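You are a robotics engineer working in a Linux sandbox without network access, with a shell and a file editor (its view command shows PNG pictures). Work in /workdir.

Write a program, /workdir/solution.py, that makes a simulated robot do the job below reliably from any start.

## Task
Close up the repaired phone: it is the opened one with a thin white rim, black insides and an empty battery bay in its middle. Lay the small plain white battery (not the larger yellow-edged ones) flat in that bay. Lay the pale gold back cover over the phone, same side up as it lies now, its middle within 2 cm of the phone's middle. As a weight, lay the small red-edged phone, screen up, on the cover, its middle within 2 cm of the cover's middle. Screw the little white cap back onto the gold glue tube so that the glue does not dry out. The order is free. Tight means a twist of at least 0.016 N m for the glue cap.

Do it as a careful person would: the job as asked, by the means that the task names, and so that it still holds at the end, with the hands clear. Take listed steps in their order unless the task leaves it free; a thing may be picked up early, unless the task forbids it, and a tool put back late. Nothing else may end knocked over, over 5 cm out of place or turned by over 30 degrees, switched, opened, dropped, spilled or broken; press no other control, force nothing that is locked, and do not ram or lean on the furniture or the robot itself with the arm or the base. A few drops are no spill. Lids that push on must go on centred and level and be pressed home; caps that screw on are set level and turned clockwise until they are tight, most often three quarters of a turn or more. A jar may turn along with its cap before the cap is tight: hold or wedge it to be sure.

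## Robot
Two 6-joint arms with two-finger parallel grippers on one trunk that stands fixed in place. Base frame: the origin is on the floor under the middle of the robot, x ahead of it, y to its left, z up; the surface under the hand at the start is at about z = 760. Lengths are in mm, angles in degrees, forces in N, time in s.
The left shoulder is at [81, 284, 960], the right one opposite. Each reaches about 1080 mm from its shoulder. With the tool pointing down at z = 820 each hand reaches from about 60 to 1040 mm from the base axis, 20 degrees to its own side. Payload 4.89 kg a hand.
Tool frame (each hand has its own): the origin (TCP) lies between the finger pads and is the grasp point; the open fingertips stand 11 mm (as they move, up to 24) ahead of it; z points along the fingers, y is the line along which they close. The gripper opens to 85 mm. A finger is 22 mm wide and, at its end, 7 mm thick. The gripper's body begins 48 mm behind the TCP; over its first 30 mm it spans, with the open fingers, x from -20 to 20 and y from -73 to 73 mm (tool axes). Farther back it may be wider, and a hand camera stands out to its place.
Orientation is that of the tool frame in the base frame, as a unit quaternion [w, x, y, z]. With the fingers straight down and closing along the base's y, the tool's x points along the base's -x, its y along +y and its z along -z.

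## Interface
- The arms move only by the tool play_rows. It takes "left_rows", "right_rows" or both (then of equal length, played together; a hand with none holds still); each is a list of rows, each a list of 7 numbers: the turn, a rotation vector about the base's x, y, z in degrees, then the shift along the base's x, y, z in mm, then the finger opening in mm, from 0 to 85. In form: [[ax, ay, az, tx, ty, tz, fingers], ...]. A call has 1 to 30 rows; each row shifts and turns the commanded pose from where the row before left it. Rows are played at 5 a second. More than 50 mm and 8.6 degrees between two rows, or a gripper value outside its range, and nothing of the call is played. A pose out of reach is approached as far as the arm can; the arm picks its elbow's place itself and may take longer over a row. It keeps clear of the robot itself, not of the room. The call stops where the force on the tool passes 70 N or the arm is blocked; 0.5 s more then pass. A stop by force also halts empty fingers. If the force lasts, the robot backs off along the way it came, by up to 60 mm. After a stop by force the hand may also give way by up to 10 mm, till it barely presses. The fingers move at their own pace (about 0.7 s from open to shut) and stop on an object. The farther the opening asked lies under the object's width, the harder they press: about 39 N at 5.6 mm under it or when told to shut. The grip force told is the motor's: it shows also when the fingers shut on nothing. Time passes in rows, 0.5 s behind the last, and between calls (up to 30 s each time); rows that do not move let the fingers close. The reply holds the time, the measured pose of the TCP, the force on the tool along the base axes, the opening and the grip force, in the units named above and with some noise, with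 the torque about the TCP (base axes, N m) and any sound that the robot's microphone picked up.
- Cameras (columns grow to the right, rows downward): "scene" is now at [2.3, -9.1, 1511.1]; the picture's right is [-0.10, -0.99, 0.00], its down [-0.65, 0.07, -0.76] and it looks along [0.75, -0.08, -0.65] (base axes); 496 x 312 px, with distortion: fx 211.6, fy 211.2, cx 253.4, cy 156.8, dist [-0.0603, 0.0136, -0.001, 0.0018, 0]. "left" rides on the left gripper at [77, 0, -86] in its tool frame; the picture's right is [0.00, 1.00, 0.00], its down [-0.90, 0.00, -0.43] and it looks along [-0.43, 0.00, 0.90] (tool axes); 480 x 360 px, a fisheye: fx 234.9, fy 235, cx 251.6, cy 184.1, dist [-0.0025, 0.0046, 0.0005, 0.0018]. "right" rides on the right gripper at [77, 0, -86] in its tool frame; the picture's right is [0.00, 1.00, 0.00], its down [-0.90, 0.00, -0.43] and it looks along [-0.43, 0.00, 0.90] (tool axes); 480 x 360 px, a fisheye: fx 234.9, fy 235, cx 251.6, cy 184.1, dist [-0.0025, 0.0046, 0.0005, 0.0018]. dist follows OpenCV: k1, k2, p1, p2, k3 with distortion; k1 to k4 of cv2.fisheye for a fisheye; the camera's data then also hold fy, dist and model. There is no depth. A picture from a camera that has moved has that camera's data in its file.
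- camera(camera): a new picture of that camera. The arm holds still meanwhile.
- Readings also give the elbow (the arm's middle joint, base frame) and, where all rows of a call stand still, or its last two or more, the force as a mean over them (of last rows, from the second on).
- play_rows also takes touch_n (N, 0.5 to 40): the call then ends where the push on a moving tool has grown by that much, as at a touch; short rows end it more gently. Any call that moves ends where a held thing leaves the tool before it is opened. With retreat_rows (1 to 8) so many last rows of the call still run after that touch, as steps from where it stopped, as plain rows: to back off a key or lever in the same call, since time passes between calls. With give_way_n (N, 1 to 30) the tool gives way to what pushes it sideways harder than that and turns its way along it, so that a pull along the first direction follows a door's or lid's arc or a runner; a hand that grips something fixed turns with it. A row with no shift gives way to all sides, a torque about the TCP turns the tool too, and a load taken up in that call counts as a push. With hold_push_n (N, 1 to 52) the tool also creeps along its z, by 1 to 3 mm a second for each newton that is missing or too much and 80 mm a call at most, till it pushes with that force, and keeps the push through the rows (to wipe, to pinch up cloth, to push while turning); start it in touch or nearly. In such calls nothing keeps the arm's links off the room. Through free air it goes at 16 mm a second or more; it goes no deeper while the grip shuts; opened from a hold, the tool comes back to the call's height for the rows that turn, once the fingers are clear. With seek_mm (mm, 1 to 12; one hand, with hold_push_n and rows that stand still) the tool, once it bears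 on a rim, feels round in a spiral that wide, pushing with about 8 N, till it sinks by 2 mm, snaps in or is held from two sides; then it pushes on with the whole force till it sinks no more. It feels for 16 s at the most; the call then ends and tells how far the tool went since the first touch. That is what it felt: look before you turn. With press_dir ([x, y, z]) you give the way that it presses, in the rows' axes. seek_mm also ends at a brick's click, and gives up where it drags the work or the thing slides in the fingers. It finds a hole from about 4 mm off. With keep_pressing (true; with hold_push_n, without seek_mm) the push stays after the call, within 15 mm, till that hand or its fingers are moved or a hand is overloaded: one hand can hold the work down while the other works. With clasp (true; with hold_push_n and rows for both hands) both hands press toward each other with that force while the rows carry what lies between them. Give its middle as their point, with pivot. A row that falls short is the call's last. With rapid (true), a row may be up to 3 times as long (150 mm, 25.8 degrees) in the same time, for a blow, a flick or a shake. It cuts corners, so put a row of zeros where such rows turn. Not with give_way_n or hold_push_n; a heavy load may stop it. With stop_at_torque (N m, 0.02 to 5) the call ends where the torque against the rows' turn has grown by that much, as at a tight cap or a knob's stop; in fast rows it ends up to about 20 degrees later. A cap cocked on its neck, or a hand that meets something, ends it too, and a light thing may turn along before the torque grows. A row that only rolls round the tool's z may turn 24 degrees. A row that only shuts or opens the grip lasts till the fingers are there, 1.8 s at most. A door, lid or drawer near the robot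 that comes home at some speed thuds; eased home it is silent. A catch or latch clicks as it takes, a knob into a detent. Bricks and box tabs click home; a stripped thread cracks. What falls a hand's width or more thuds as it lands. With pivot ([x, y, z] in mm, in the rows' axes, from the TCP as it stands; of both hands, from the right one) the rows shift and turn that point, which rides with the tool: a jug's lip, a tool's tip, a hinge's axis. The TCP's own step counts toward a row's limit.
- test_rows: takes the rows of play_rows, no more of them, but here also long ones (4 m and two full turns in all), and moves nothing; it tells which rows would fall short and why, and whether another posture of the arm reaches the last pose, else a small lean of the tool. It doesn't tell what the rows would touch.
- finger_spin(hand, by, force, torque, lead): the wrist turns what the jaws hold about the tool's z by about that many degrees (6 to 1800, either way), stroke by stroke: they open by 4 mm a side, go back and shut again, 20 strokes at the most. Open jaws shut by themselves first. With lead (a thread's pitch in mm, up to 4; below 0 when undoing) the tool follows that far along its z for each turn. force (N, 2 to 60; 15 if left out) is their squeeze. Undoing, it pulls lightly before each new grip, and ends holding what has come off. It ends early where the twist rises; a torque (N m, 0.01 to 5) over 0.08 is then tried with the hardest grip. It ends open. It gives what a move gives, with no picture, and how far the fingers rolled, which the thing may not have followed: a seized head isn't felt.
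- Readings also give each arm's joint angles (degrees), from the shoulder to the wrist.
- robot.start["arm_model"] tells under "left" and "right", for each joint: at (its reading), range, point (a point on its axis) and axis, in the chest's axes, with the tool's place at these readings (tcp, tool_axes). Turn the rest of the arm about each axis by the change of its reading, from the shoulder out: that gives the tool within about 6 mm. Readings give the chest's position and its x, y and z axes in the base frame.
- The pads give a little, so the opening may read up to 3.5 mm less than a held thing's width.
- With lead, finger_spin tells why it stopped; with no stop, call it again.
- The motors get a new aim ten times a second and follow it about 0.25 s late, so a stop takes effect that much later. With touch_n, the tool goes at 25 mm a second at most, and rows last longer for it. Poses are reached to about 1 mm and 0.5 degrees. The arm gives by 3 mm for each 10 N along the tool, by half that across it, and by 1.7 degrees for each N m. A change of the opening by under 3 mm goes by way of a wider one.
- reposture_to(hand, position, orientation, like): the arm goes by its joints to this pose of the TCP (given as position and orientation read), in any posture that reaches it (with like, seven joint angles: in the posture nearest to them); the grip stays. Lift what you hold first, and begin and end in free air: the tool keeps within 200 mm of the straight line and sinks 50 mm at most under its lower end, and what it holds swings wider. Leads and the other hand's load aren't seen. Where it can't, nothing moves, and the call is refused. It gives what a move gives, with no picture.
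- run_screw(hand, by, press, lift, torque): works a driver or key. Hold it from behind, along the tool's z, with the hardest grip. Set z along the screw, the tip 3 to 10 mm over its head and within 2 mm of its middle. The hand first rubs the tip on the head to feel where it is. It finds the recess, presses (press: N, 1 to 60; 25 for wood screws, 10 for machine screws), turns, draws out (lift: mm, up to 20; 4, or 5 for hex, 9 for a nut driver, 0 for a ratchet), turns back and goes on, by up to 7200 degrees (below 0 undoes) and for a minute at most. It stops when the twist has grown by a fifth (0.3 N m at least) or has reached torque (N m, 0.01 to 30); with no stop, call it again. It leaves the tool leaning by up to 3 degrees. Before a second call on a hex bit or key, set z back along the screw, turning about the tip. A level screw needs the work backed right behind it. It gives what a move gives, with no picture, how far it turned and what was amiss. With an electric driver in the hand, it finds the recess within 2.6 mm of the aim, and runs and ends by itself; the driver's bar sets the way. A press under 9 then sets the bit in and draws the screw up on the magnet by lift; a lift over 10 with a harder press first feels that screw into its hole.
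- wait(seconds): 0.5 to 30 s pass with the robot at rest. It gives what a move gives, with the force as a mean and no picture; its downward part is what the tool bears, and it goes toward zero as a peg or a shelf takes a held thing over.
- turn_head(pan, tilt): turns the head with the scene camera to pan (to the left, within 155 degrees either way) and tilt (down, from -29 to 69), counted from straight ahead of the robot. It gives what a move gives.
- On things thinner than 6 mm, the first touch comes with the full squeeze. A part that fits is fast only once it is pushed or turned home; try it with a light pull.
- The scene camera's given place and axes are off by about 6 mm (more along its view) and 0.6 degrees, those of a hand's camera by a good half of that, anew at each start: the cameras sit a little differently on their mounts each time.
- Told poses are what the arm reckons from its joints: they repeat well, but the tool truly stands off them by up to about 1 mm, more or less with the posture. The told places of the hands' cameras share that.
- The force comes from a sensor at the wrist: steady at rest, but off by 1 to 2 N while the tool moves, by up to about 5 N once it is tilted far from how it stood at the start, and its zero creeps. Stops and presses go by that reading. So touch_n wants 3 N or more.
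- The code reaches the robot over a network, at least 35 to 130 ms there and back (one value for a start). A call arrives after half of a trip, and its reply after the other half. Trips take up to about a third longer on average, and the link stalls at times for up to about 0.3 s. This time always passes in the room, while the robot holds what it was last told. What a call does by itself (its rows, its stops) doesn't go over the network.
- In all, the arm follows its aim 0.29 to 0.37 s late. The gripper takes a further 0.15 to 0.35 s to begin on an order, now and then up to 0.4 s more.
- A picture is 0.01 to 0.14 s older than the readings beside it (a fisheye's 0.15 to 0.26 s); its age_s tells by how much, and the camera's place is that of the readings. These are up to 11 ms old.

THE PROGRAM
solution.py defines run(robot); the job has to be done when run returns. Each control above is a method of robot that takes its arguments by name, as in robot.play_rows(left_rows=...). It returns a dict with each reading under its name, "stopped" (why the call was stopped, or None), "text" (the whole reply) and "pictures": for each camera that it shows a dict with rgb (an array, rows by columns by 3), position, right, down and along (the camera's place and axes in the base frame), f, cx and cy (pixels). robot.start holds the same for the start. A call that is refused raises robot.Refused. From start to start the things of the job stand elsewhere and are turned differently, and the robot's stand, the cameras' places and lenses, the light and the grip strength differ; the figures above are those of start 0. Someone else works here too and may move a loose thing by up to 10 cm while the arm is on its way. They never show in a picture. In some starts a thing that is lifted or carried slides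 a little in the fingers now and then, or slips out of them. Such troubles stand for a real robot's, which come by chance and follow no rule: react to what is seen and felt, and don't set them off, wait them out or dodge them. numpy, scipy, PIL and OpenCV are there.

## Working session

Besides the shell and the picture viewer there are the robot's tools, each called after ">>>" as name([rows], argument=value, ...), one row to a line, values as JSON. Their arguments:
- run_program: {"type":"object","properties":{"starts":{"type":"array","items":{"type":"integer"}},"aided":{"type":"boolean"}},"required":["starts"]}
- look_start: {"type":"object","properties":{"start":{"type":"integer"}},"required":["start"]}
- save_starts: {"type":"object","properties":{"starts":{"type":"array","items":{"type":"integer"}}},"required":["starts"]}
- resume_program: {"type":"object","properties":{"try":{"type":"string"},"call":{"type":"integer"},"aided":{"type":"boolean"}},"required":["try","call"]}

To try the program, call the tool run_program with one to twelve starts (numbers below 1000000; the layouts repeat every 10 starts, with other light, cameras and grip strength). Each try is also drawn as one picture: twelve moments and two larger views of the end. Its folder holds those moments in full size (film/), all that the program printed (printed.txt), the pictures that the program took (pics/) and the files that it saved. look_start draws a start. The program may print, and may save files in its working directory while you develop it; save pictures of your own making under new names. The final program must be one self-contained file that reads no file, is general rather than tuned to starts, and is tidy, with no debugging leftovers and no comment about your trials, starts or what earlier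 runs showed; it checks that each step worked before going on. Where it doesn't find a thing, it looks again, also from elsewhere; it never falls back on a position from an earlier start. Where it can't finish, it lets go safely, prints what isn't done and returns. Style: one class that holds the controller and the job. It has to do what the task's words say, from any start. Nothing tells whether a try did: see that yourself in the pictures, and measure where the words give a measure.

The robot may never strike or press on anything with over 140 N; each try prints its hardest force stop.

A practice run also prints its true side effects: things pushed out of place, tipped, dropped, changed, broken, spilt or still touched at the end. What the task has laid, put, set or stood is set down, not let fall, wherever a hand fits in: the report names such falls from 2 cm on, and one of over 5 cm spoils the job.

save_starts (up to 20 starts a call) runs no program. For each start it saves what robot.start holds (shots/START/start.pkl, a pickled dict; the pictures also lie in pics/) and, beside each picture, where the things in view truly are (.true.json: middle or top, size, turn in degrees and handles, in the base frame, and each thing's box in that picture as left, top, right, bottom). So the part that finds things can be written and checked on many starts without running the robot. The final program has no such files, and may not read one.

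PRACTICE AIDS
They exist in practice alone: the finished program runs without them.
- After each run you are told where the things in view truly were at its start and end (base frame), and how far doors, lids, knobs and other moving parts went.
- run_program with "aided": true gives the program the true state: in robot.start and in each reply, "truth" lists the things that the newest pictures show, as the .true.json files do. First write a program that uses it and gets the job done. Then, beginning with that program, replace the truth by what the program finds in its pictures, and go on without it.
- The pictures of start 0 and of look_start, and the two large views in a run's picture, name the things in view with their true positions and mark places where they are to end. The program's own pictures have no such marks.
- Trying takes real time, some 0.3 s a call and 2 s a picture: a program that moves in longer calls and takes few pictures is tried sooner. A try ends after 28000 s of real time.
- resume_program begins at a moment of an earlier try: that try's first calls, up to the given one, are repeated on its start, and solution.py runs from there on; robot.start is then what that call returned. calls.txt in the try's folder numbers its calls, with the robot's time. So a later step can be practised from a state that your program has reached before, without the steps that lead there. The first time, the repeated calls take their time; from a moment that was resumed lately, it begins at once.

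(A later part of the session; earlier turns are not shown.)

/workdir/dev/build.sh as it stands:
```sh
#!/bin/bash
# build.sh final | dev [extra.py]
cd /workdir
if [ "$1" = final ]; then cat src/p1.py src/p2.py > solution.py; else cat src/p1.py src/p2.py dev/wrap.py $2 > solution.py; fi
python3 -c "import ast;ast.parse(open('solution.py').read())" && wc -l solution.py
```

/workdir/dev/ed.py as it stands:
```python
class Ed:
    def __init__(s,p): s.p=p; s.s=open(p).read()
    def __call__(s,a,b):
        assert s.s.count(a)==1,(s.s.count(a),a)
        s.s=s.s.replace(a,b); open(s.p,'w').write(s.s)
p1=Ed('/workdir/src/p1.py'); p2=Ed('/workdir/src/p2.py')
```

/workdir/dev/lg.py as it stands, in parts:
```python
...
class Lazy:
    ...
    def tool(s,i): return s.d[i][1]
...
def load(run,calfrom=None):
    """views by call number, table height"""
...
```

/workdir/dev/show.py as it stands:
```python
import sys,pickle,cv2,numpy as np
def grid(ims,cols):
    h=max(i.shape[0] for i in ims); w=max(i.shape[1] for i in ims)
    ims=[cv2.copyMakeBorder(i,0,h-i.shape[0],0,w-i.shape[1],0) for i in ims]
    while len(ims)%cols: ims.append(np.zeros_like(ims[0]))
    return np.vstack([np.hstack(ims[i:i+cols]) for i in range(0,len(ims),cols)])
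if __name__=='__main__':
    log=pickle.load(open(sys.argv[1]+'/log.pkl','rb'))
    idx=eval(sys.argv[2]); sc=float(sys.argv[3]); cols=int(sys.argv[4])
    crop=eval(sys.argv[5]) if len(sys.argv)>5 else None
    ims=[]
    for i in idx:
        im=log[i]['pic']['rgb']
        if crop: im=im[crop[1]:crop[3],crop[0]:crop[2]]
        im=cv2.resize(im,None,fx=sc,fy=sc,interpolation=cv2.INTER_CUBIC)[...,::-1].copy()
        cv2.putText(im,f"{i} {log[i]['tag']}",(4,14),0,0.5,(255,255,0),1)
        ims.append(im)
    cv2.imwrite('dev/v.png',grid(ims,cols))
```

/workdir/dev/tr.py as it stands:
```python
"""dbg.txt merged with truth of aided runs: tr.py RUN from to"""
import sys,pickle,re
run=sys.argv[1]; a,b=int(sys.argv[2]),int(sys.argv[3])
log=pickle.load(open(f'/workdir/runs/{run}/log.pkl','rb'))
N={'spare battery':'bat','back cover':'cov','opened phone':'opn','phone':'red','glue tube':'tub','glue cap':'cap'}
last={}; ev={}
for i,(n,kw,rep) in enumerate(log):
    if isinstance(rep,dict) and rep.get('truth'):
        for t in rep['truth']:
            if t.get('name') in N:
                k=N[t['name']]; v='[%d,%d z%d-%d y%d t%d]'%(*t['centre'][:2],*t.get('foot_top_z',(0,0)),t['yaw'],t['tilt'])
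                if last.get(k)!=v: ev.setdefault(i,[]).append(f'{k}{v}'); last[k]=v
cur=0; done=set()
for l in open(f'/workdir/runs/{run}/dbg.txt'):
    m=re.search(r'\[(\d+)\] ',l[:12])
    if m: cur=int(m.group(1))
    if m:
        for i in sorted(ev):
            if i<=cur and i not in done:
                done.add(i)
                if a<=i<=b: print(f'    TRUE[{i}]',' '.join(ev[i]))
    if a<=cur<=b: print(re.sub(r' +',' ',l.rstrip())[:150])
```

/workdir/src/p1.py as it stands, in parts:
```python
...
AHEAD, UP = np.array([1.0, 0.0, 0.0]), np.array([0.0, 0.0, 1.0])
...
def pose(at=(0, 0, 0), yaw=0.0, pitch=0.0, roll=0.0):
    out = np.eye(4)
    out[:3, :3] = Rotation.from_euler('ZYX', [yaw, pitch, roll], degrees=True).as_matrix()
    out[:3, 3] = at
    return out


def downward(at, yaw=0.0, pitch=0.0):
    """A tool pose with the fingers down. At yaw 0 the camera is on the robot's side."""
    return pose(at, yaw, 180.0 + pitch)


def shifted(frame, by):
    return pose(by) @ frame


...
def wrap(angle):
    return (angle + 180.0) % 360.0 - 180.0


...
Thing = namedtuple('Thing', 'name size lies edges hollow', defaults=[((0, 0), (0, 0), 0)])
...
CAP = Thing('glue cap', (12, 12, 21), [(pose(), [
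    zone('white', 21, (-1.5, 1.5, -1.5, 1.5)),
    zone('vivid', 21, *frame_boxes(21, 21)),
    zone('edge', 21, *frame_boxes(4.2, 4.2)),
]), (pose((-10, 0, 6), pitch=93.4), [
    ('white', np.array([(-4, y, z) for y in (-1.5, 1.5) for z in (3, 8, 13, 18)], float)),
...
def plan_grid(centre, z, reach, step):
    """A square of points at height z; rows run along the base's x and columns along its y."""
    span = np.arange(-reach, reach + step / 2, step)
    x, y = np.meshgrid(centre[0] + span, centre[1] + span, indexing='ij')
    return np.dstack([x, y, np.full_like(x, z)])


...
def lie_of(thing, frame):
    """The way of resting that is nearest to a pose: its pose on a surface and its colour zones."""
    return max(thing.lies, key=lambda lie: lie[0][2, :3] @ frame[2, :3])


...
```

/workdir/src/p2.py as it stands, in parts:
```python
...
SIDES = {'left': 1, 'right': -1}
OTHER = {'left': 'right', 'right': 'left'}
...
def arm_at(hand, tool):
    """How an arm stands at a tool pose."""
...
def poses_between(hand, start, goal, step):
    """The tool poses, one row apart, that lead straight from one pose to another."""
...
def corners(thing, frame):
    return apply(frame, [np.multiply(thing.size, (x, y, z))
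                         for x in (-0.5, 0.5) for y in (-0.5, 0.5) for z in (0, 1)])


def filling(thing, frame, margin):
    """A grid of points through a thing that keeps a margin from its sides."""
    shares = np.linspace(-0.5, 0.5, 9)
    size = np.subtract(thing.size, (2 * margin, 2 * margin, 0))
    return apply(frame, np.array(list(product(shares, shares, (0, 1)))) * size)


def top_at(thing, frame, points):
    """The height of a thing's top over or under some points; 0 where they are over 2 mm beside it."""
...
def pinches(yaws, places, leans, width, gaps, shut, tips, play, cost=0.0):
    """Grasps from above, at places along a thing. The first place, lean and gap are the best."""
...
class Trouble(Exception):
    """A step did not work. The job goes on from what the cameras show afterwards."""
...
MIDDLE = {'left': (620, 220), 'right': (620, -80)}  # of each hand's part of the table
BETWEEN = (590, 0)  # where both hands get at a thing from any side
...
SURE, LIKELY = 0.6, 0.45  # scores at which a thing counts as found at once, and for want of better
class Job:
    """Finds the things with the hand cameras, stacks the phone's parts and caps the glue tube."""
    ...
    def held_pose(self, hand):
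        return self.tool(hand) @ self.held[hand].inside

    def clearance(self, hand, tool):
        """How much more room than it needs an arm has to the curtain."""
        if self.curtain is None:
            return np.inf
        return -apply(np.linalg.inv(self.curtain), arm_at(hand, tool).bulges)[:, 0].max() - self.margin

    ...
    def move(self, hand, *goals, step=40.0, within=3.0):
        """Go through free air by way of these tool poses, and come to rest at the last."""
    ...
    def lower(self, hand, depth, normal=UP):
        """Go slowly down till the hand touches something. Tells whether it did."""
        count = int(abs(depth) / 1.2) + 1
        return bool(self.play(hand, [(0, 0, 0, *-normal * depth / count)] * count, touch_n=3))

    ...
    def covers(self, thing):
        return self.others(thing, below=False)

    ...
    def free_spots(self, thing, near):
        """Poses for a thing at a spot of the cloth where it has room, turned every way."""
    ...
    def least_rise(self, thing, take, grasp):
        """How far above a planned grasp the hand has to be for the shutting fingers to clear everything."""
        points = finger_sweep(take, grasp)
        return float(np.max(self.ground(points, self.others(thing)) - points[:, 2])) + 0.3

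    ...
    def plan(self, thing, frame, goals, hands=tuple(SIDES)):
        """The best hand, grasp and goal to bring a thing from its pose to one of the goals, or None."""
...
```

```bash
cd /workdir/dev; cat > e3.py <<'E'
from ed import *
p1("plan_grid((250, 0), 0, 300, 2.0)","plan_grid((360, 0), 0, 300, 2.0)")
p2('''        """Whether, seen from above, one thing overlapped another when they were seen last."""
        if thing.name not in self.places or base.name not in self.places:
            return False
        return top_at(base, self.places[base.name], filling(thing, self.places[thing.name], 2)).any()
''','''        """Whether one thing lay at least partly on another when they were seen last."""
        return any(upper is thing and top_at(base, self.places[base.name], filling(thing, frame, 2)).any()
                   for upper, frame in self.covers(base))
''')
p2('''        above = shifted(take, normal * (np.ptp(corners(thing, frame) @ normal) + 7))
''','''        least = self.least_rise(thing, take, grasp)
        above = shifted(take, normal * (max(least, np.ptp(corners(thing, frame) @ normal)) + 7))
''')
p2('''        felt, least = (self.tool(hand) - take)[:3, 3] @ normal + dip, self.least_rise(thing, take, grasp)
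''','''        felt = (self.tool(hand) - take)[:3, 3] @ normal + dip
''')
p2("self.free_spots(CAP, MIDDLE[hand])","self.free_spots(FINGERTIPS, MIDDLE[hand])")
p2("NECK = pose(","FINGERTIPS = Thing('fingertips', (22, 56, 0), [], None)\nNECK = pose(")
p2('''        if self.lower(hand, 12):
            raise Trouble('the finger cannot get down beside the battery')
        self.move(hand, start, within=0.5)
        self.move(hand, end, step=2.0, within=0.7)
        self.move(hand, shifted(end, UP * 25), step=10)
''','''        rise = self.tool(hand)[2, 3] - start[2, 3] + 1.2 if self.lower(hand, 15) else 0.0
        if rise > 2.5:
            raise Trouble('the finger cannot get down beside the battery')
        self.move(hand, shifted(start, UP * rise), within=0.5)
        self.move(hand, shifted(end, UP * rise), step=2.0, within=0.7)
        self.move(hand, shifted(end, UP * 25), step=10)
''')
E
python3 e3.py; cat > t2.py <<'E'
from lg import *
class R: start={}
def job(edge,cy):
    log=pickle.load(open('/workdir/shots/0/start.pkl','rb')) if os.path.exists('/workdir/shots/0/start.pkl') else None
    R.start=log; j=Job(R); j.table_edge=pose((edge,0,760),180); j.mat_edge=pose((edge+390,0,760)); j.curtain=pose((514+edge-360,cy,760),74); return j
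# curtain y at x=edge+154 for phone y=127 -> 540 (edge 360), 32: (498,574)->at 614: 541 ; 39: (664,624)-> at 614: 638
for edge,cy in ((360,540),(460,540),(410,540),(460,640)):
    j=job(edge,cy)
    for hand in SIDES:
        at, yaw = np.array([edge + 175, 50 * SIDES[hand], 860]), 50 * SIDES[hand]
        a,b=downward(at-UP*55,yaw),downward(at,yaw,90)
        ps=poses_between(hand,a,b,40)
        o=OTHER[hand]; caps=[downward(at+UP*52,yaw+130-k) for k in (0,184)]+[downward(at+UP*120,yaw+130)@pose((-70,0,0))]
        print(edge,cy,hand,'spare',min(arm_at(hand,p).spare for p in ps).round(),'clr',min(j.clearance(hand,p) for p in ps).round(),'roll',np.round([arm_at(hand,p).roll for p in ps[::4]]),'fore z',min(arm_at(hand,p).bulges[0,2] for p in ps).round(),'| cap',[(arm_at(o,p).spare.round(),arm_at(o,p).roll.round() if hasattr(arm_at(o,p).roll,'round') else round(arm_at(o,p).roll)) for p in caps])
    bad=[]
    for x,y in product(edge+np.array([30,120,220,320,370]),(-330,-200,-60,80,220)):
        n=[]
        for yaw in range(0,360,30):
            f=pose((x,y,760),yaw)@CAP.lies[1][0]; j.places={CAP.name:f}
            if j.plan(CAP,f,j.free_spots(CAP,f[:3,3])) is None: n.append(yaw)
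        if n: bad.append((int(x),y,n))
    print(bad)
E
python3 t2.py 2>&1 | sed 's/np.float64//g'
```

```text
360 540 left spare 174.0 clr 48.0 roll [75. 61. 38. -0.] fore z 960.0 | cap [((229.0), 147), ((229.0), -37), ((247.0), 143)]
360 540 right spare 174.0 clr 461.0 roll [-75. -61. -38.  -0.] fore z 960.0 | cap [((229.0), 113), ((229.0), -71), ((238.0), 107)]
[(390, -330, [120, 240]), (390, -200, [270]), (390, 220, [60, 90]), (480, -330, [240]), (480, 220, [30, 60, 90]), (580, 220, [30, 60, 90]), (680, -60, [0]), (680, 80, [0, 330]), (680, 220, [30, 60, 90, 120]), (730, -330, [0]), (730, -200, [0, 30]), (730, -60, [0, 30, 330]), (730, 80, [0, 30, 330]), (730, 220, [0, 30, 60, 90, 120, 330])]
460 540 left spare 75.0 clr 48.0 roll [71. 59. 37. -0.] fore z 960.0 | cap [((157.0), 151), ((157.0), -33), ((184.0), 148)]
460 540 right spare 75.0 clr 461.0 roll [-71. -59. -37.  -0.] fore z 960.0 | cap [((157.0), 109), ((157.0), -75), ((164.0), 103)]
[(490, -330, [240]), (490, 220, [60]), (580, 220, [30, 60, 90]), (680, -60, [0]), (680, 80, [0, 330]), (680, 220, [30, 60, 90]), (780, -330, [0, 30, 180, 330]), (780, -200, [0, 30, 60, 330]), (780, -60, [0, 30, 330]), (780, 80, [0, 30, 330]), (780, 220, [0, 30, 60, 90, 120, 300, 330]), (830, -330, [0, 30, 60, 180, 330]), (830, -200, [0, 30, 60, 330]), (830, -60, [0, 30, 60, 330]), (830, 80, [0, 30, 300, 330]), (830, 220, [0, 30, 60, 90, 120, 300, 330])]
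410 540 left spare 125.0 clr 48.0 roll [73. 60. 37. -0.] fore z 960.0 | cap [((194.0), 149), ((194.0), -35), ((217.0), 146)]
410 540 right spare 125.0 clr 461.0 roll [-73. -60. -37.  -0.] fore z 960.0 | cap [((194.0), 111), ((194.0), -73), ((202.0), 105)]
[(440, -330, [240]), (440, 220, [60]), (530, 220, [30, 60, 90]), (630, 220, [30, 60, 90]), (730, -330, [0]), (730, -200, [0, 30]), (730, -60, [0, 30, 330]), (730, 80, [0, 30, 330]), (730, 220, [0, 30, 60, 90, 120, 330]), (780, -330, [0, 30, 180, 330]), (780, -200, [0, 30, 60, 330]), (780, -60, [0, 30, 330]), (780, 80, [0, 30, 330]), (780, 220, [0, 30, 60, 90, 120, 300, 330])]
460 640 left spare 75.0 clr 144.0 roll [71. 59. 37. -0.] fore z 960.0 | cap [((157.0), 151), ((157.0), -33), ((184.0), 148)]
460 640 right spare 75.0 clr 558.0 roll [-71. -59. -37.  -0.] fore z 960.0 | cap [((157.0), 109), ((157.0), -75), ((164.0), 103)]
[(490, -330, [240]), (680, -60, [0]), (680, 80, [0, 330]), (780, -330, [0, 30, 180, 330]), (780, -200, [0, 30, 60, 330]), (780, -60, [0, 30, 330]), (780, 80, [0, 30, 330]), (780, 220, [0, 30, 60, 300, 330]), (830, -330, [0, 30, 60, 180, 330]), (830, -200, [0, 30, 60, 330]), (830, -60, [0, 30, 60, 330]), (830, 80, [0, 30, 300, 330]), (830, 220, [0, 30, 60, 90, 300, 330])]
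```

```bash
cd /workdir/dev; cat > e4.py <<'E'
from ed import *
p2("and all(arm.bulges[0, 2] > self.table + 80 for arm in arms)","and all(arm.bulges[:2, 2].min() > self.table + 80 for arm in arms)")
p2("found = pinches((0,), (2.5,), (55,), 10, (26, 14), 6, 0.5, 4.0)","found = [grasp for yaws, lean, cost in (((0,), 55, 0), ((0, 180), 0, 60))\n                 for grasp in pinches(yaws, (2.5 if lean else -3,), (lean,), 10, (26, 14), 6, 0.5, 4.0, cost)]")
p2('''            plan, base = self.plan(thing, frame, self.free_spots(thing, BETWEEN)), None
''','''            rest = lie_of(thing, frame)[0]
            plan, base = self.plan(thing, frame, [spot @ rest for spot in self.free_spots(thing, BETWEEN)]), None
''')
p2('''"""Take a thing and lay it at one of the goals, or else where the other hand can take it on."""''','''"""Take a thing and lay it at one of the goals, or else where it can be taken anew from any side."""''')
p2('''            tools = [spot @ np.linalg.inv(inside) for spot in self.free_spots(thing, self.tool(hand)[:3, 3])]
''','''            tools = [spot @ lie_of(thing, self.held_pose(hand))[0] @ np.linalg.inv(inside)
                     for spot in self.free_spots(thing, self.tool(hand)[:3, 3])]
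''')
E
python3 e4.py; python3 t2.py 2>&1 | grep -v spare | cut -c1-200; cd ..; dev/build.sh dev; python3 - <<'E'
import re
s=open('/workdir/dev/wrap.py').read()
print(s.count('tracem'))
E
```

```text
[(390, -330, [120, 240]), (390, -200, [270]), (390, 220, [60, 90]), (480, -330, [240]), (480, 220, [30, 60, 90]), (580, 220, [30, 60, 90]), (680, -60, [0]), (680, 80, [0, 330]), (680, 220, [30, 60, 90
[(490, -330, [240]), (490, 220, [60]), (580, 220, [30, 60, 90]), (680, -60, [0]), (680, 80, [0, 330]), (680, 220, [30, 60, 90]), (780, -330, [0, 30, 180, 330]), (780, -200, [0, 30, 60, 330]), (780, -6
[(440, -330, [240]), (440, 220, [60]), (530, 220, [30, 60, 90]), (630, 220, [30, 60, 90]), (730, -330, [0]), (730, -200, [0, 30]), (730, -60, [0, 30, 330]), (730, 80, [0, 30, 330]), (730, 220, [0, 30,
[(490, -330, [240]), (680, -60, [0]), (680, 80, [0, 330]), (780, -330, [0, 30, 180, 330]), (780, -200, [0, 30, 60, 330]), (780, -60, [0, 30, 330]), (780, 80, [0, 30, 330]), (780, 220, [0, 30, 60, 300,
1571 solution.py
10
```

>>> run_program(starts=[32,33,27,21], aided=true)

```text
start 32: the program ran to its end; ended at 609 s after 275 calls; force stops 0; side effects: none; picture: runs/016_start32/film.png
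truly, at the start (base frame, mm): spare battery middle [516.0, 179.0, 762.0], turned 9.0 degrees; battery bay top [905.0, 126.0, 776.0], turned -90.0 degrees; back cover middle [654.0, 228.0, 763.0], turned -90.0 degrees; opened phone middle [924.0, 127.0, 776.0], turned -90.0 degrees; phone middle [515.0, -4.0, 765.0], turned -90.0 degrees; glue tube middle [769.0, -103.0, 769.0], turned -45.0 degrees; glue cap middle [770.0, -230.0, 771.0], turned -90.0 degrees; screw dish middle [765.0, -575.0, 767.0], turned -90.0 degrees; wallet flap middle [989.0, -305.0, 773.0], turned to 0.0 degrees (shut 178.0, open 0.0); bit wallet middle [995.0, -202.0, 778.0], turned -93.0 degrees; opening strip middle [929.0, -31.0, 772.0], turned -85.0 degrees
truly, at the end (base frame, mm): battery bay top [905.0, 126.0, 776.0], turned -90.0 degrees; back cover middle [923.0, 127.0, 783.0], turned -90.0 degrees; opened phone middle [924.0, 127.0, 776.0], turned -90.0 degrees; phone middle [923.0, 128.0, 786.0], turned -90.0 degrees; glue tube middle [769.0, -107.0, 769.0], turned -49.0 degrees; screw dish middle [765.0, -575.0, 767.0], turned -90.0 degrees; swivel cap middle [874.0, 279.0, 775.0], turned to 0.0 degrees (shut 0.0, open 360.0)
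truly, parts that move: wallet flap turns from 178 (shut) to 0 (open) degrees: 0 at the start, 0 to 0 on the way, 0 at the end; tweezer leg turns from 0 (shut) to 3 (open) degrees: -0 at the start, -0 to -0 on the way, -0 at the end; swivel cap turns from 0 (shut) to 360 (open) degrees: 0 at the start, 0 to 0 on the way, 0 at the end; power key slides from 0 (shut) to 1 (open) mm: -0 at the start, -0 to -0 on the way, -0 at the end; clamp jaw turns from 0 (shut) to 20 (open) degrees: -0.2 at the start, -0.2 to -0.2 on the way, -0.2 at the end
The red phone slipped out of the fingers.
The glue cap slipped out of the fingers.
While letting go, the right hand cannot get to its pose.
All done.
calls 276 t 609.1 cpu 50

start 33: the program ran to its end; ended at 1660 s after 963 calls; force stops 0; side effects: glue tube was pushed out of place; picture: runs/016_start33/film.png
truly, at the start (base frame, mm): spare battery middle [429.0, 331.0, 762.0], turned -144.0 degrees; battery bay top [805.0, 126.0, 776.0], turned -90.0 degrees; back cover middle [483.0, 57.0, 763.0], turned -90.0 degrees; opened phone middle [824.0, 127.0, 776.0], turned -90.0 degrees; phone middle [553.0, -157.0, 765.0], turned -90.0 degrees; glue tube middle [669.0, -103.0, 769.0], turned -45.0 degrees; glue cap middle [670.0, -230.0, 771.0], turned -90.0 degrees; screwdriver middle [799.0, 225.0, 775.0], turned -155.0 degrees; speaker module middle [761.0, 127.0, 778.0], turned -90.0 degrees; backless phone middle [928.0, 301.0, 783.0], turned -87.0 degrees; opening strip middle [829.0, -31.0, 772.0], turned -85.0 degrees; long phone frame middle [927.0, 299.0, 775.0], turned -85.0 degrees; board cover middle [868.0, 127.0, 778.0], turned -90.0 degrees; nylon spudger middle [929.0, 256.0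, 774.0], turned -87.0 degrees; pry stick middle [939.0, 232.0, 773.0], turned -94.0 degrees; steel spudger middle [943.0, 245.0, 773.0], turned -90.0 degrees
truly, at the end (base frame, mm): battery bay top [805.0, 126.0, 776.0], turned -90.0 degrees; back cover middle [824.0, 126.0, 783.0], turned -90.0 degrees; opened phone middle [824.0, 127.0, 776.0], turned -90.0 degrees; phone middle [824.0, 126.0, 786.0], turned -90.0 degrees; glue tube middle [477.0, 58.0, 769.0], turned 74.0 degrees; screw dish middle [665.0, -575.0, 767.0], turned -90.0 degrees; screwdriver middle [799.0, 225.0, 775.0], turned -155.0 degrees; glue cap middle [438.0, 70.0, 769.0], turned 74.0 degrees; temperature dial middle [763.0, -678.0, 790.0], turned to 0.0 degrees (shut 0.0, open 120.0); speaker module middle [761.0, 127.0, 778.0], turned -90.0 degrees
truly, parts that move: tweezer leg turns from 0 (shut) to 3 (open) degrees: -0 at the start, -0 to -0 on the way, -0 at the end; swivel cap turns from 0 (shut) to 360 (open) degrees: 0 at the start, 0 to 0 on the way, 0 at the end; temperature dial turns from 0 (shut) to 120 (open) degrees: 0 at the start, 0 to 0 on the way, 0 at the end; wallet flap turns from 178 (shut) to 0 (open) degrees: 0 at the start, 0 to 0 on the way, 0 at the end; clamp jaw turns from 0 (shut) to 20 (open) degrees: -0.2 at the start, -0.2 to -0.2 on the way, -0.2 at the end; power key slides from 0 (shut) to 1 (open) mm: -0 at the start, -0 to -0 on the way, -0 at the end
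The battery slipped out of the fingers.
The glue cap slipped out of the fingers.
The glue cap slipped out of the fingers.
While letting go, the right hand cannot get to its pose.
The glue tube slipped out of the fingers.
The glue cap was not found.
The glue cap was not found.
The glue cap was not found.
The glue cap was not found.
The glue cap was not found.
Not done: capping the glue tube.
calls 964 t 1660.0 cpu 174

start 27: the program ran to its end; ended at 806 s after 407 calls; force stops 0; side effects: none; picture: runs/016_start27/film.png
truly, at the start (base frame, mm): spare battery middle [589.0, 187.0, 762.0], turned -32.0 degrees; battery bay top [855.0, 176.0, 776.0], turned -90.0 degrees; back cover middle [563.0, 45.0, 763.0], turned -90.0 degrees; opened phone middle [874.0, 177.0, 776.0], turned -90.0 degrees; phone middle [602.0, -47.0, 765.0], turned -90.0 degrees; glue tube middle [719.0, -53.0, 769.0], turned -45.0 degrees; glue cap middle [720.0, -180.0, 771.0], turned -90.0 degrees; wallet flap middle [939.0, -255.0, 773.0], turned to 0.0 degrees (shut 178.0, open 0.0); screw dish middle [715.0, -525.0, 767.0], turned -90.0 degrees; bit wallet middle [945.0, -152.0, 778.0], turned -93.0 degrees; speaker module middle [811.0, 177.0, 778.0], turned -90.0 degrees; screwdriver middle [849.0, 275.0, 775.0], turned -155.0 degrees; opening strip middle [879.0, 19.0, 772.0], turned -85.0 degrees; temperature dial middle [813.0, -628.0, 790.0], turned to 0.0 degrees (shut 0.0, open 120.0); board cover middle [918.0, 177.0, 778.0], turned -90.0 degrees; tweezer leg middle [889.0, 67.0, 776.0], turned to -0.0 degrees (shut 0.0, open 3.0)
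truly, at the end (base frame, mm): battery bay top [855.0, 176.0, 776.0], turned -90.0 degrees; back cover middle [874.0, 175.0, 783.0], turned -90.0 degrees; opened phone middle [874.0, 177.0, 776.0], turned -90.0 degrees; phone middle [874.0, 175.0, 786.0], turned -89.0 degrees; glue tube middle [721.0, -53.0, 769.0], turned -46.0 degrees; screw dish middle [715.0, -525.0, 767.0], turned -90.0 degrees; swivel cap middle [824.0, 329.0, 775.0], turned to 0.0 degrees (shut 0.0, open 360.0); screwdriver middle [849.0, 275.0, 775.0], turned -155.0 degrees
truly, parts that move: wallet flap turns from 178 (shut) to 0 (open) degrees: 0 at the start, 0 to 0 on the way, 0 at the end; temperature dial turns from 0 (shut) to 120 (open) degrees: 0 at the start, 0 to 0 on the way, 0 at the end; tweezer leg turns from 0 (shut) to 3 (open) degrees: -0 at the start, -0 to -0 on the way, -0 at the end; swivel cap turns from 0 (shut) to 360 (open) degrees: 0 at the start, 0 to 0 on the way, 0 at the end; clamp jaw turns from 0 (shut) to 20 (open) degrees: -0.2 at the start, -0.2 to -0.2 on the way, -0.2 at the end; power key slides from 0 (shut) to 1 (open) mm: -0 at the start, -0 to -0 on the way, -0 at the end
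The glue tube slipped out of the fingers.
The glue cap was not found.
All done.
calls 408 t 806.1 cpu 85

start 21: the program ran to its end; ended at 429 s after 181 calls; force stops 0; side effects: none; picture: runs/016_start21/film.png
truly, at the start (base frame, mm): spare battery middle [600.0, 332.0, 762.0], turned 108.0 degrees; battery bay top [855.0, 126.0, 776.0], turned -90.0 degrees; back cover middle [493.0, 68.0, 763.0], turned -90.0 degrees; opened phone middle [874.0, 127.0, 776.0], turned -90.0 degrees; phone middle [586.0, -61.0, 765.0], turned -90.0 degrees; glue tube middle [719.0, -103.0, 769.0], turned -45.0 degrees; glue cap middle [720.0, -230.0, 771.0], turned -90.0 degrees; opening strip middle [879.0, -31.0, 772.0], turned -85.0 degrees; bit wallet middle [945.0, -202.0, 778.0], turned -93.0 degrees; wallet flap middle [939.0, -305.0, 773.0], turned to 0.0 degrees (shut 178.0, open 0.0); screwdriver middle [849.0, 225.0, 775.0], turned -155.0 degrees; speaker module middle [811.0, 127.0, 778.0], turned -90.0 degrees; screw dish middle [715.0, -575.0, 767.0], turned -90.0 degrees
truly, at the end (base frame, mm): battery bay top [855.0, 126.0, 776.0], turned -90.0 degrees; back cover middle [874.0, 126.0, 783.0], turned -90.0 degrees; opened phone middle [874.0, 127.0, 776.0], turned -90.0 degrees; phone middle [874.0, 125.0, 786.0], turned -90.0 degrees; glue tube middle [723.0, -106.0, 769.0], turned -46.0 degrees; screw dish middle [715.0, -575.0, 767.0], turned -90.0 degrees; swivel cap middle [824.0, 279.0, 775.0], turned to 0.0 degrees (shut 0.0, open 360.0); screwdriver middle [849.0, 225.0, 775.0], turned -155.0 degrees
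truly, parts that move: wallet flap turns from 178 (shut) to 0 (open) degrees: 0 at the start, 0 to 0 on the way, 0 at the end; swivel cap turns from 0 (shut) to 360 (open) degrees: 0 at the start, 0 to 0 on the way, 0 at the end; tweezer leg turns from 0 (shut) to 3 (open) degrees: -0 at the start, -0 to -0 on the way, -0 at the end; clamp jaw turns from 0 (shut) to 20 (open) degrees: -0.2 at the start, -0.2 to -0.2 on the way, -0.2 at the end
All done.
calls 182 t 428.5 cpu 43
```

```bash
cd /workdir
cat > dev/tq.sh <<'E'
#!/bin/bash
# compact trace: tq.sh RUN a b
python3 /workdir/dev/tr.py $1 $2 $3 | grep -vE "${4:-about|lower|fit in|rise}" | awk '/TRUE/{l=$0;next} {if(l!="")print l; l=""; print}' | cut -c1-140
E
chmod +x dev/tq.sh; dev/tq.sh 016_start33 150 420 | head -70
```

```text
    TRUE[173] cap[670,-230 z760-782 y-92 t3]
[173] picked glue cap right [ 0. -0. 31. -0. 0. 180.] open 9.7 F 20.2 tool [ 671.5 -230.1 791.7 -160.9 0.2 -180. ]
    TRUE[174] cap[641,-237 z760-781 y-90 t0]
 [174] t=323.7 play_rows: stopped in row 7 (right hand): the held thing left the tool; the commanded pose is now the
 recognise glue cap 0.32 [ 631. -152.7 755.7 90. -0. 0. ]
 recognise glue cap 0.93 [ 640.9 -236.6 760.5 53.6 0. 0. ]
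 recognise glue cap 0.93 [ 642.1 -237. 760.5 18.3 0. 0. ]
 recognise glue tube 0.84 [ 669.4 -103.7 760.3 45.1 0. 0. ]
 recognise glue cap 0.92 [ 642.2 -237.1 760.5 18.3 0. 0. ]
    TRUE[213] cap[641,-237 z760-782 y-91 t3]
[213] picked glue cap right [ -0. 0. 31. 180. 0. 180.] open 9.7 F 13.0 tool [ 641.4 -237.5 791.6 -161.5 0.2 -180. ]
    TRUE[220] cap[560,-260 z794-816 y-80 t3]
[225] picked glue tube left [ 10. -0. 24.3 -0. 0. 180. ] open 22.9 F 18.5 tool [674.5 -97.7 786.1 45.2 0.2 179.6]
    TRUE[231] tub[525,38 z806-899 y140 t0] cap[549,-250 z756-773 y-16 t94]
 [231] t=433.3 play_rows: stopped in row 7 (right hand): the held thing left the tool; the commanded pose is now the
    TRUE[232] tub[525,38 z806-899 y141 t0]
[232] find_neck TROUBLE the glue cap slipped out of the fingers
    TRUE[242] tub[671,-102 z760-778 y-45 t90]
[244] set down goal [ 669.4 -103.7 760.6 45.1 0. 0. ]
 recognise glue cap 0.30 [467.2 11.6 763.8 -23.9 86.6 180. ]
 recognise glue cap 0.14 [369.2 24. 760.6 -30.8 0. 0. ]
 recognise glue cap 0.74 [ 551.2 -238.9 764.2 83.8 86.6 180. ]
 recognise glue tube 0.81 [ 671.4 -102.9 760.3 45.5 0. 0. ]
 recognise glue cap 0.87 [ 551.6 -239.4 763.5 83.8 86.6 180. ]
    TRUE[281] cap[549,-250 z756-774 y-15 t94]
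[281] picked glue cap right [-18.7 0. 24.1 180. 38.4 180. ] open 9.7 F 11.4 tool [ 547.9 -264.1 783.5 83.4 -55.4 180. ]
    TRUE[286] cap[560,-219 z760-781 y67 t0]
[287] set down goal [ 560. -220. 760.6 -90. 0. 0. ]
 recognise glue tube 0.82 [ 671.4 -102.8 760.4 45.2 0. 0. ]
 recognise glue cap 0.88 [ 560.5 -218.8 760.3 -90.2 0. 0. ]
    TRUE[309] cap[560,-218 z760-783 y67 t4]
[309] picked glue cap right [ -0. -0. 31. -90. 0. 180.] open 9.7 F 15.0 tool [ 560. -218.4 791.2 179.8 0. -179.8]
    TRUE[320] tub[671,-103 z759-779 y-45 t90]
[320] picked glue tube left [ 10. -0. 24.3 -0. 0. 180. ] open 22.4 F 18.1 tool [ 677.7 -96.8 785.5 45.2 -0.1 -179.9]
    TRUE[328] cap[485,39 z907-929 y-113 t3]
[329] neck [524.2 38.4 879.8]
    TRUE[333] tub[527,39 z803-897 y111 t2] cap[526,39 z880-902 y42 t2]
 [333] t=676.1 finger_spin: the twist at the wrist rose to the torque asked for 365.0
    TRUE[334] tub[533,43 z760-853 y74 t2] cap[534,43 z836-858 y4 t1]
 [334] t=690.5 finger_spin: the twist at the wrist rose to the torque asked for 42.0
 recognise glue tube 0.73 [477.9 58. 760.3 164.4 0. 0. ]
 recognise glue tube 0.79 [478.1 57.4 760.4 163.8 0. 0. ]
 recognise glue tube 0.79 [478.1 57.4 760.4 163.8 0. 0. ]
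 recognise glue cap 0.21 [744.8 -71.5 772. 72. 0. -0. ]
 recognise glue cap 0.18 [ 751.7 -135. 756.6 36. 0.2 0.1]
 recognise glue cap 0.24 [ 496. 36.5 790.2 -114. 86.7 179.9]
 recognise glue cap 0.42 [448.7 66.8 769.9 -12.1 86.6 180. ]
 recognise glue cap 0.22 [459.8 69.2 780.9 150. -0.1 0.1]
 recognise glue cap 0.20 [447.2 64.3 760.5 6. 0. 0. ]
 recognise glue cap 0.19 [748.7 92.8 779.3 47.4 0. 0. ]
 recognise glue cap 0.15 [753.4 159.4 770.6 42. -0. 0.1]
 recognise glue cap 0.53 [448.8 67.7 770.2 -12.1 86.6 180. ]
 recognise glue cap 0.39 [ 502.3 36.5 779.3 -114. 86.6 -179.9]
 recognise glue cap 0.37 [451.1 60.1 773.9 66. 0. 0.1]
 recognise glue cap 0.34 [508.9 46.5 777.5 48. 0.1 0.2]
 recognise glue cap 0.31 [433.6 72.1 760.6 61.8 0. 0. ]
 recognise glue cap 0.37 [ 504.8 36.1 780.4 -120. 86.5 -179.9]
 recognise glue cap 0.52 [448.4 65.4 769.6 -18. 86.6 180. ]
 recognise glue cap 0.42 [ 502.3 36.3 779.4 -114. 86.6 -179.9]
 recognise glue cap 0.42 [ 515.2 30.3 781.2 -96. 86.6 -179.7]
 recognise glue cap 0.38 [509.5 41.5 772.4 42. -0. -0. ]
 recognise glue cap 0.37 [433. 71. 755.7 42. -0.2 -0.6]
 recognise glue cap 0.40 [445.8 61.9 775.2 66. -0. 0. ]
 recognise glue tube 0.68 [477.4 58.3 760.4 164.3 0. 0. ]
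 recognise glue cap 0.08 [745.1 -55.2 765.7 54. 0. 0. ]
 recognise glue cap 0.22 [735.7 22. 781.6 30. 0.1 0.1]
 recognise glue cap 0.28 [ 495.5 35.9 790.3 -114.1 86.7 -179.9]
 recognise glue cap 0.33 [447.9 69.4 776.2 66. 0. 0.1]
 recognise glue cap 0.40 [491.7 55.9 776. 72. -0. -0. ]
 recognise glue cap 0.26 [447.4 67.2 760.5 72. 0. 0. ]
```

```bash
cd /workdir; dev/tq.sh 016_start27 140 420 | head -60
```

```text
    TRUE[149] tub[719,-53 z759-779 y-45 t90]
[149] picked glue tube left [ 10. -0. 24.3 -0. 0. 180. ] open 22.4 F 12.3 tool [ 725.9 -46.5 784.7 45.2 -0.6 -179.9]
    TRUE[157] cap[538,39 z905-927 y66 t3]
[158] neck [576.3 36.9 880.9]
    TRUE[164] tub[579,38 z804-897 y114 t1] cap[578,38 z881-903 y-139 t1]
 [164] t=363.4 finger_spin: the twist at the wrist rose to the torque asked for 379.0
    TRUE[165] tub[577,31 z760-854 y58 t2] cap[576,31 z837-859 y166 t2]
 [165] t=378.4 finger_spin: the twist at the wrist rose to the torque asked for 48.0
 recognise glue tube 0.73 [530.1 60.9 760.4 148.5 0. 0. ]
 recognise glue tube 0.87 [530. 61. 760.4 148.2 0. 0. ]
 recognise glue tube 0.87 [530. 61. 760.4 148.2 0. 0. ]
 recognise glue cap 0.20 [795.7 23.8 760.5 72. 0. 0. ]
 recognise glue cap 0.16 [790.6 -92.7 770.7 78. 0. -0. ]
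 recognise glue cap 0.30 [488.6 85. 755.1 132.1 0.3 0.1]
 recognise glue cap 0.19 [513.9 67.3 772.6 72. -0.1 0.2]
 recognise glue cap 0.47 [538.3 53.8 770.8 60. 0.1 0. ]
 recognise glue cap 0.31 [ 546.4 32.3 784. -132. 86.7 180. ]
 recognise glue cap 0.25 [557. 35. 760.4 24.5 0. 0. ]
 recognise glue cap 0.51 [ 570.4 42.7 777.2 54. 86.6 -179.8]
 recognise glue cap 0.35 [ 547.6 32.3 779.5 -132. 86.6 -180. ]
 recognise glue cap 0.28 [538.3 52.6 778.5 -48. 86.6 179.9]
 recognise glue cap 0.24 [ 616.8 203.3 765.6 -114. 0.1 0. ]
 recognise glue cap 0.24 [599.4 190.2 760.4 -49. 0. 0. ]
 recognise glue cap 0.54 [ 502.2 74.4 768. -41.9 86.6 -180. ]
 recognise glue cap 0.36 [ 548. 32.5 779.4 -132. 86.6 179.9]
 recognise glue cap 0.27 [461.4 381. 781.5 -54. 0.1 -0.1]
 recognise glue cap 0.22 [477.6 407.8 760.4 30.2 0. 0. ]
 recognise glue cap 0.40 [529.6 57.8 768.5 -29.9 -0. 0.1]
 recognise glue cap 0.52 [529.9 57.4 770.6 -29.9 0. 0.2]
 recognise glue tube 0.69 [529.9 61.5 760.3 148.5 0. 0. ]
 recognise glue cap 0.15 [802.9 -93.7 753.6 78. 0. 0.1]
 recognise glue cap 0.24 [ 800.1 -103.6 756.4 18. 0.1 -0.1]
 recognise glue cap 0.28 [488.1 85.2 760.4 134.1 0. 0. ]
 recognise glue cap 0.15 [500.1 75.2 760.4 54.1 0. 0. ]
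 recognise glue cap 0.22 [535.2 54.6 760.5 84. 0. 0. ]
 recognise glue cap 0.34 [518.7 60.6 771.4 78. -0.2 -0. ]
 recognise glue cap 0.39 [ 568.9 45.2 760.1 60. 86.6 -180. ]
 recognise glue cap 0.29 [568.2 45.8 763.4 60. 86.6 180. ]
 recognise glue cap 0.56 [503.2 75.5 774.2 -36. 86.5 179.9]
 recognise glue cap 0.38 [ 548.4 32.9 779.8 -132. 86.6 179.9]
 recognise glue cap 0.40 [529.5 59.4 765.9 66. 0.1 0. ]
 recognise glue cap 0.58 [503.9 78.3 771.8 -30. 86.6 180. ]
 recognise glue cap 0.27 [530.1 57. 760.5 11.8 0. 0. ]
 recognise glue cap 0.40 [542.2 58.4 780.3 66. -0.3 0.1]
    TRUE[371] tub[530,61 z760-779 y58 t90] cap[495,83 z762-777 y-121 t90]
[371] picked glue tube left [ 10. -0. 24.3 -0. 0. 180. ] open 22.4 F 11.9 tool [522.2 65.7 784.4 148.6 0.1 180. ]
    TRUE[375] tub[577,38 z806-899 y139 t0]
[381] neck [576.6 37.6 881.5]
    TRUE[388] tub[577,38 z805-898 y132 t0] cap[577,38 z882-904 y-118 t0]
 [388] t=765.8 finger_spin: the twist at the wrist rose to the torque asked for 1.0
    TRUE[397] tub[721,-53 z760-778 y-46 t90] cap[750,-25 z761-777 y135 t90]
[398] set down goal [719.2 -52.8 760.4 45.4 0. 0. ]
 recognise glue tube 0.79 [720.5 -52.7 761.4 44.9 -1. 0.7]
 recognise red phone 0.76 [873.9 176.1 781. 1.4 0. 0. ]
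 recognise back cover 0.54 [874.2 176.8 780.4 1.2 0. 0. ]
```

```bash
cd /workdir/dev; cat > t3.py <<'E'
from lg import *
for run in sys.argv[1].split(','):
    log=pickle.load(open(f'/workdir/runs/{run}/log.pkl','rb')); 
    idx=[i for i,l in enumerate(log) if l[0]=='finger_spin']
    show=sorted({j for i in idx for j in (i-2,i-1,i) if log[j][0]!='camera'})
    print(run)
    for i in show:
        n,kw,rep=log[i]; t={x['name']:x for x in rep.get('truth') or []}
        print(' ',i,n[:6],'L',rep['left_opening'],rep['left_gripper_force'],'T',rep['left_torque'][2],'R',rep['right_opening'],rep['right_gripper_force'],'T',rep['right_torque'][2],'z',rep['right_position'][2],'F',rep['right_force'][2],rep.get('fingers rolled',''),[(k[5:],v['yaw'],v['tilt'],v['foot_top_z'][1]) for k,v in t.items() if k.startswith('glue')])
    del log
E
python3 t3.py 016_start27,016_start21,016_start32,016_start33,015_start34,015_start39; python3 - <<'E'
import pickle
log=pickle.load(open('/workdir/runs/016_start27/log.pkl','rb')); print(log[164][2]['text'][:900])
E
```

```text
016_start27
  162 play_r L 22.4 11.9 T -0.12 R 9.2 12.8 T 0.0 z 916.9 F 0.9  [('tube', 138.0, 1, 898.0), ('cap', 66.0, 1, 905.0)]
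  163 play_r L 22.4 12.1 T -0.15 R 9.2 13.3 T 0.01 z 916.2 F 1.4  [('tube', 138.0, 1, 898.0), ('cap', -117.0, 1, 904.0)]
  164 finger L 20.7 8.8 T -0.13 R 16.3 0.0 T 0.0 z 915.3 F 0.0 379.0 [('tube', 114.0, 1, 897.0), ('cap', -139.0, 1, 903.0)]
  165 finger L 17.2 0.0 T -0.14 R 15.1 0.1 T 0.01 z 914.9 F 0.4 48.0 [('tube', 58.0, 2, 854.0), ('cap', 166.0, 2, 859.0)]
  386 play_r L 22.4 12.2 T -0.13 R 9.5 13.7 T 0.01 z 914.9 F 0.6  [('tube', 139.0, 0, 899.0), ('cap', -113.0, 0, 904.0)]
  387 play_r L 22.4 12.0 T -0.17 R 9.5 8.2 T 0.06 z 913.9 F 2.7  [('tube', 139.0, 0, 898.0), ('cap', -114.0, 0, 903.0)]
  388 finger L 22.4 11.4 T -0.17 R 15.6 0.0 T 0.0 z 914.1 F 0.2 1.0 [('tube', 132.0, 0, 898.0), ('cap', -118.0, 0, 904.0)]
016_start21
  157 play_r L 22.4 16.6 T 0.06 R 9.6 11.9 T 0.01 z 914.7 F 0.0  [('tube', 139.0, 2, 898.0), ('cap', 70.0, 2, 905.0)]
  158 play_r L 22.4 16.7 T 0.01 R 9.6 11.6 T -0.01 z 913.4 F 2.3  [('tube', 139.0, 2, 897.0), ('cap', -115.0, 2, 904.0)]
  159 finger L 22.4 14.7 T 0.12 R 16.4 0.1 T 0.01 z 913.0 F -0.4 351.0 [('tube', 127.0, 2, 898.0), ('cap', -121.0, 2, 902.0)]
  160 finger L 21.3 12.0 T 0.27 R 15.6 0.0 T -0.02 z 913.1 F -0.2 6.0 [('tube', 116.0, 3, 898.0), ('cap', -130.0, 3, 902.0)]
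016_start32
  251 play_r L 22.4 16.6 T 1.38 R 9.7 12.3 T 0.01 z 913.9 F 1.9  [('tube', 138.0, 1, 897.0), ('cap', -158.0, 1, 904.0)]
  252 play_r L 22.4 16.3 T 1.33 R 9.2 11.8 T 0.02 z 912.5 F 3.4  [('tube', 138.0, 0, 896.0), ('cap', 18.0, 0, 903.0)]
  253 finger L 21.9 14.3 T 1.45 R 15.7 0.0 T 0.0 z 911.4 F 0.9 354.0 [('tube', 125.0, 2, 896.0), ('cap', 9.0, 2, 901.0)]
  254 finger L 20.8 10.9 T 1.33 R 16.5 0.1 T 0.01 z 911.5 F 0.6 7.0 [('tube', 115.0, 2, 896.0), ('cap', 1.0, 2, 901.0)]
016_start33
  331 play_r L 22.4 18.1 T 0.2 R 9.7 15.1 T -0.01 z 914.0 F 0.8  [('tube', 138.0, 1, 897.0), ('cap', -113.0, 1, 904.0)]
  332 play_r L 22.4 19.0 T 0.27 R 9.7 14.3 T -0.01 z 913.0 F 2.5  [('tube', 138.0, 1, 897.0), ('cap', 64.0, 1, 903.0)]
  333 finger L 20.5 12.5 T 0.28 R 15.6 0.1 T -0.01 z 911.1 F 0.3 365.0 [('tube', 111.0, 2, 897.0), ('cap', 42.0, 2, 902.0)]
  334 finger L 17.2 0.0 T 0.26 R 15.6 0.1 T -0.01 z 910.8 F 0.0 42.0 [('tube', 74.0, 2, 853.0), ('cap', 4.0, 1, 858.0)]
015_start34
  1484 play_r L 22.3 16.5 T -0.68 R 9.7 15.8 T 0.02 z 913.6 F 0.2  [('tube', 114.0, 2, 897.0), ('cap', 85.0, 2, 905.0)]
  1485 play_r L 22.3 16.2 T -0.72 R 9.7 15.8 T 0.02 z 912.0 F 2.3  [('tube', 114.0, 3, 897.0), ('cap', -98.0, 3, 903.0)]
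  1486 finger L 22.3 16.5 T -0.67 R 16.8 0.0 T 0.02 z 911.2 F -1.2 347.0 [('tube', 112.0, 1, 896.0), ('cap', -96.0, 1, 902.0)]
  1487 finger L 22.3 16.4 T -0.64 R 15.6 0.0 T 0.03 z 911.4 F -0.5 1.0 [('tube', 112.0, 1, 896.0), ('cap', -96.0, 1, 902.0)]
015_start39
  197 play_r L 22.0 15.1 T 0.11 R 10.4 16.7 T 0.0 z 910.2 F 0.7  [('tube', 115.0, 1, 894.0), ('cap', 66.0, 1, 901.0)]
  198 play_r L 21.6 15.6 T -0.03 R 10.4 17.2 T 0.02 z 909.3 F 2.5  [('tube', 115.0, 3, 894.0), ('cap', -117.0, 3, 900.0)]
  199 finger L 21.2 12.7 T 0.02 R 16.4 0.2 T -0.03 z 908.8 F 0.8 391.0 [('tube', 99.0, 2, 893.0), ('cap', -126.0, 2, 898.0)]
  200 finger L 19.6 9.9 T 0.03 R 15.2 0.0 T 0.0 z 908.6 F 0.7 15.0 [('tube', 83.0, 2, 892.0), ('cap', -143.0, 2, 897.0)]
  201 finger L 17.2 0.1 T 0.07 R 15.2 0.1 T 0.01 z 908.2 F 0.8 35.0 [('tube', 46.0, 2, 853.0), ('cap', 177.0, 2, 859.0)]
  241 play_r L 22.4 18.1 T 0.05 R 10.0 19.2 T 0.01 z 914.2 F 0.5  [('tube', 113.0, 1, 899.0), ('cap', -115.0, 1, 904.0)]
  242 play_r L 22.4 18.1 T 0.04 R 10.0 18.4 T 0.05 z 914.7 F 3.1  [('tube', 113.0, 1, 898.0), ('cap', -116.0, 1, 903.0)]
  243 finger L 22.4 18.2 T 0.07 R 16.4 0.1 T -0.01 z 915.7 F 0.4 19.0 [('tube', 112.0, 1, 899.0), ('cap', -115.0, 1, 904.0)]
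  244 finger L 22.0 15.7 T 0.06 R 15.2 0.2 T 0.0 z 915.7 F 0.3 1.0 [('tube', 102.0, 1, 899.0), ('cap', -125.0, 1, 904.0)]
t: 363.4
left_position: [586.6, 49.9, 860.3]
left_orientation: [0.645, 0.301, -0.636, 0.299]
left_force: [3.5, 3.0, 1.9]
left_mean force: [3.49, 3.16, 2.01]
left_torque: [0.25, -0.24, -0.13]
left_opening: 20.7
left_gripper_force: 8.8
left_joint angles: [4.2, 59.8, 0.0, 63.6, 32.5, 35.6, -0.3]
left_elbow: [425.8, 385.9, 1174.0]
right_position: [576.5, 36.9, 915.3]
right_orientation: [-0.001, -0.176, 0.984, 0.005]
right_force: [0.0, 0.1, 0.0]
right_mean force: [-0.11, 0.08, 0.3]
right_torque: [0.0, 0.01, 0.0]
right_opening: 16.3
right_gripper_force: 0.0
right_joint angles: [30.1, 31.3, 0.0, 83.8, 115.1, 89.4, 9.8]
right_elbow: [246.9, -303.1, 1323.2]
chest position: [0.1, 0.1, 959.9]
chest axes: [[1.0, 0.0, 0.0], [0.0, 1.0, 0.0], [0.0, 0.0, 1.0]]
head pan, tilt: [7.0, 47.9]
fingers rolled: 379.0
strokes: 5
stopped: the twist at the wrist rose to the torque asked for
```

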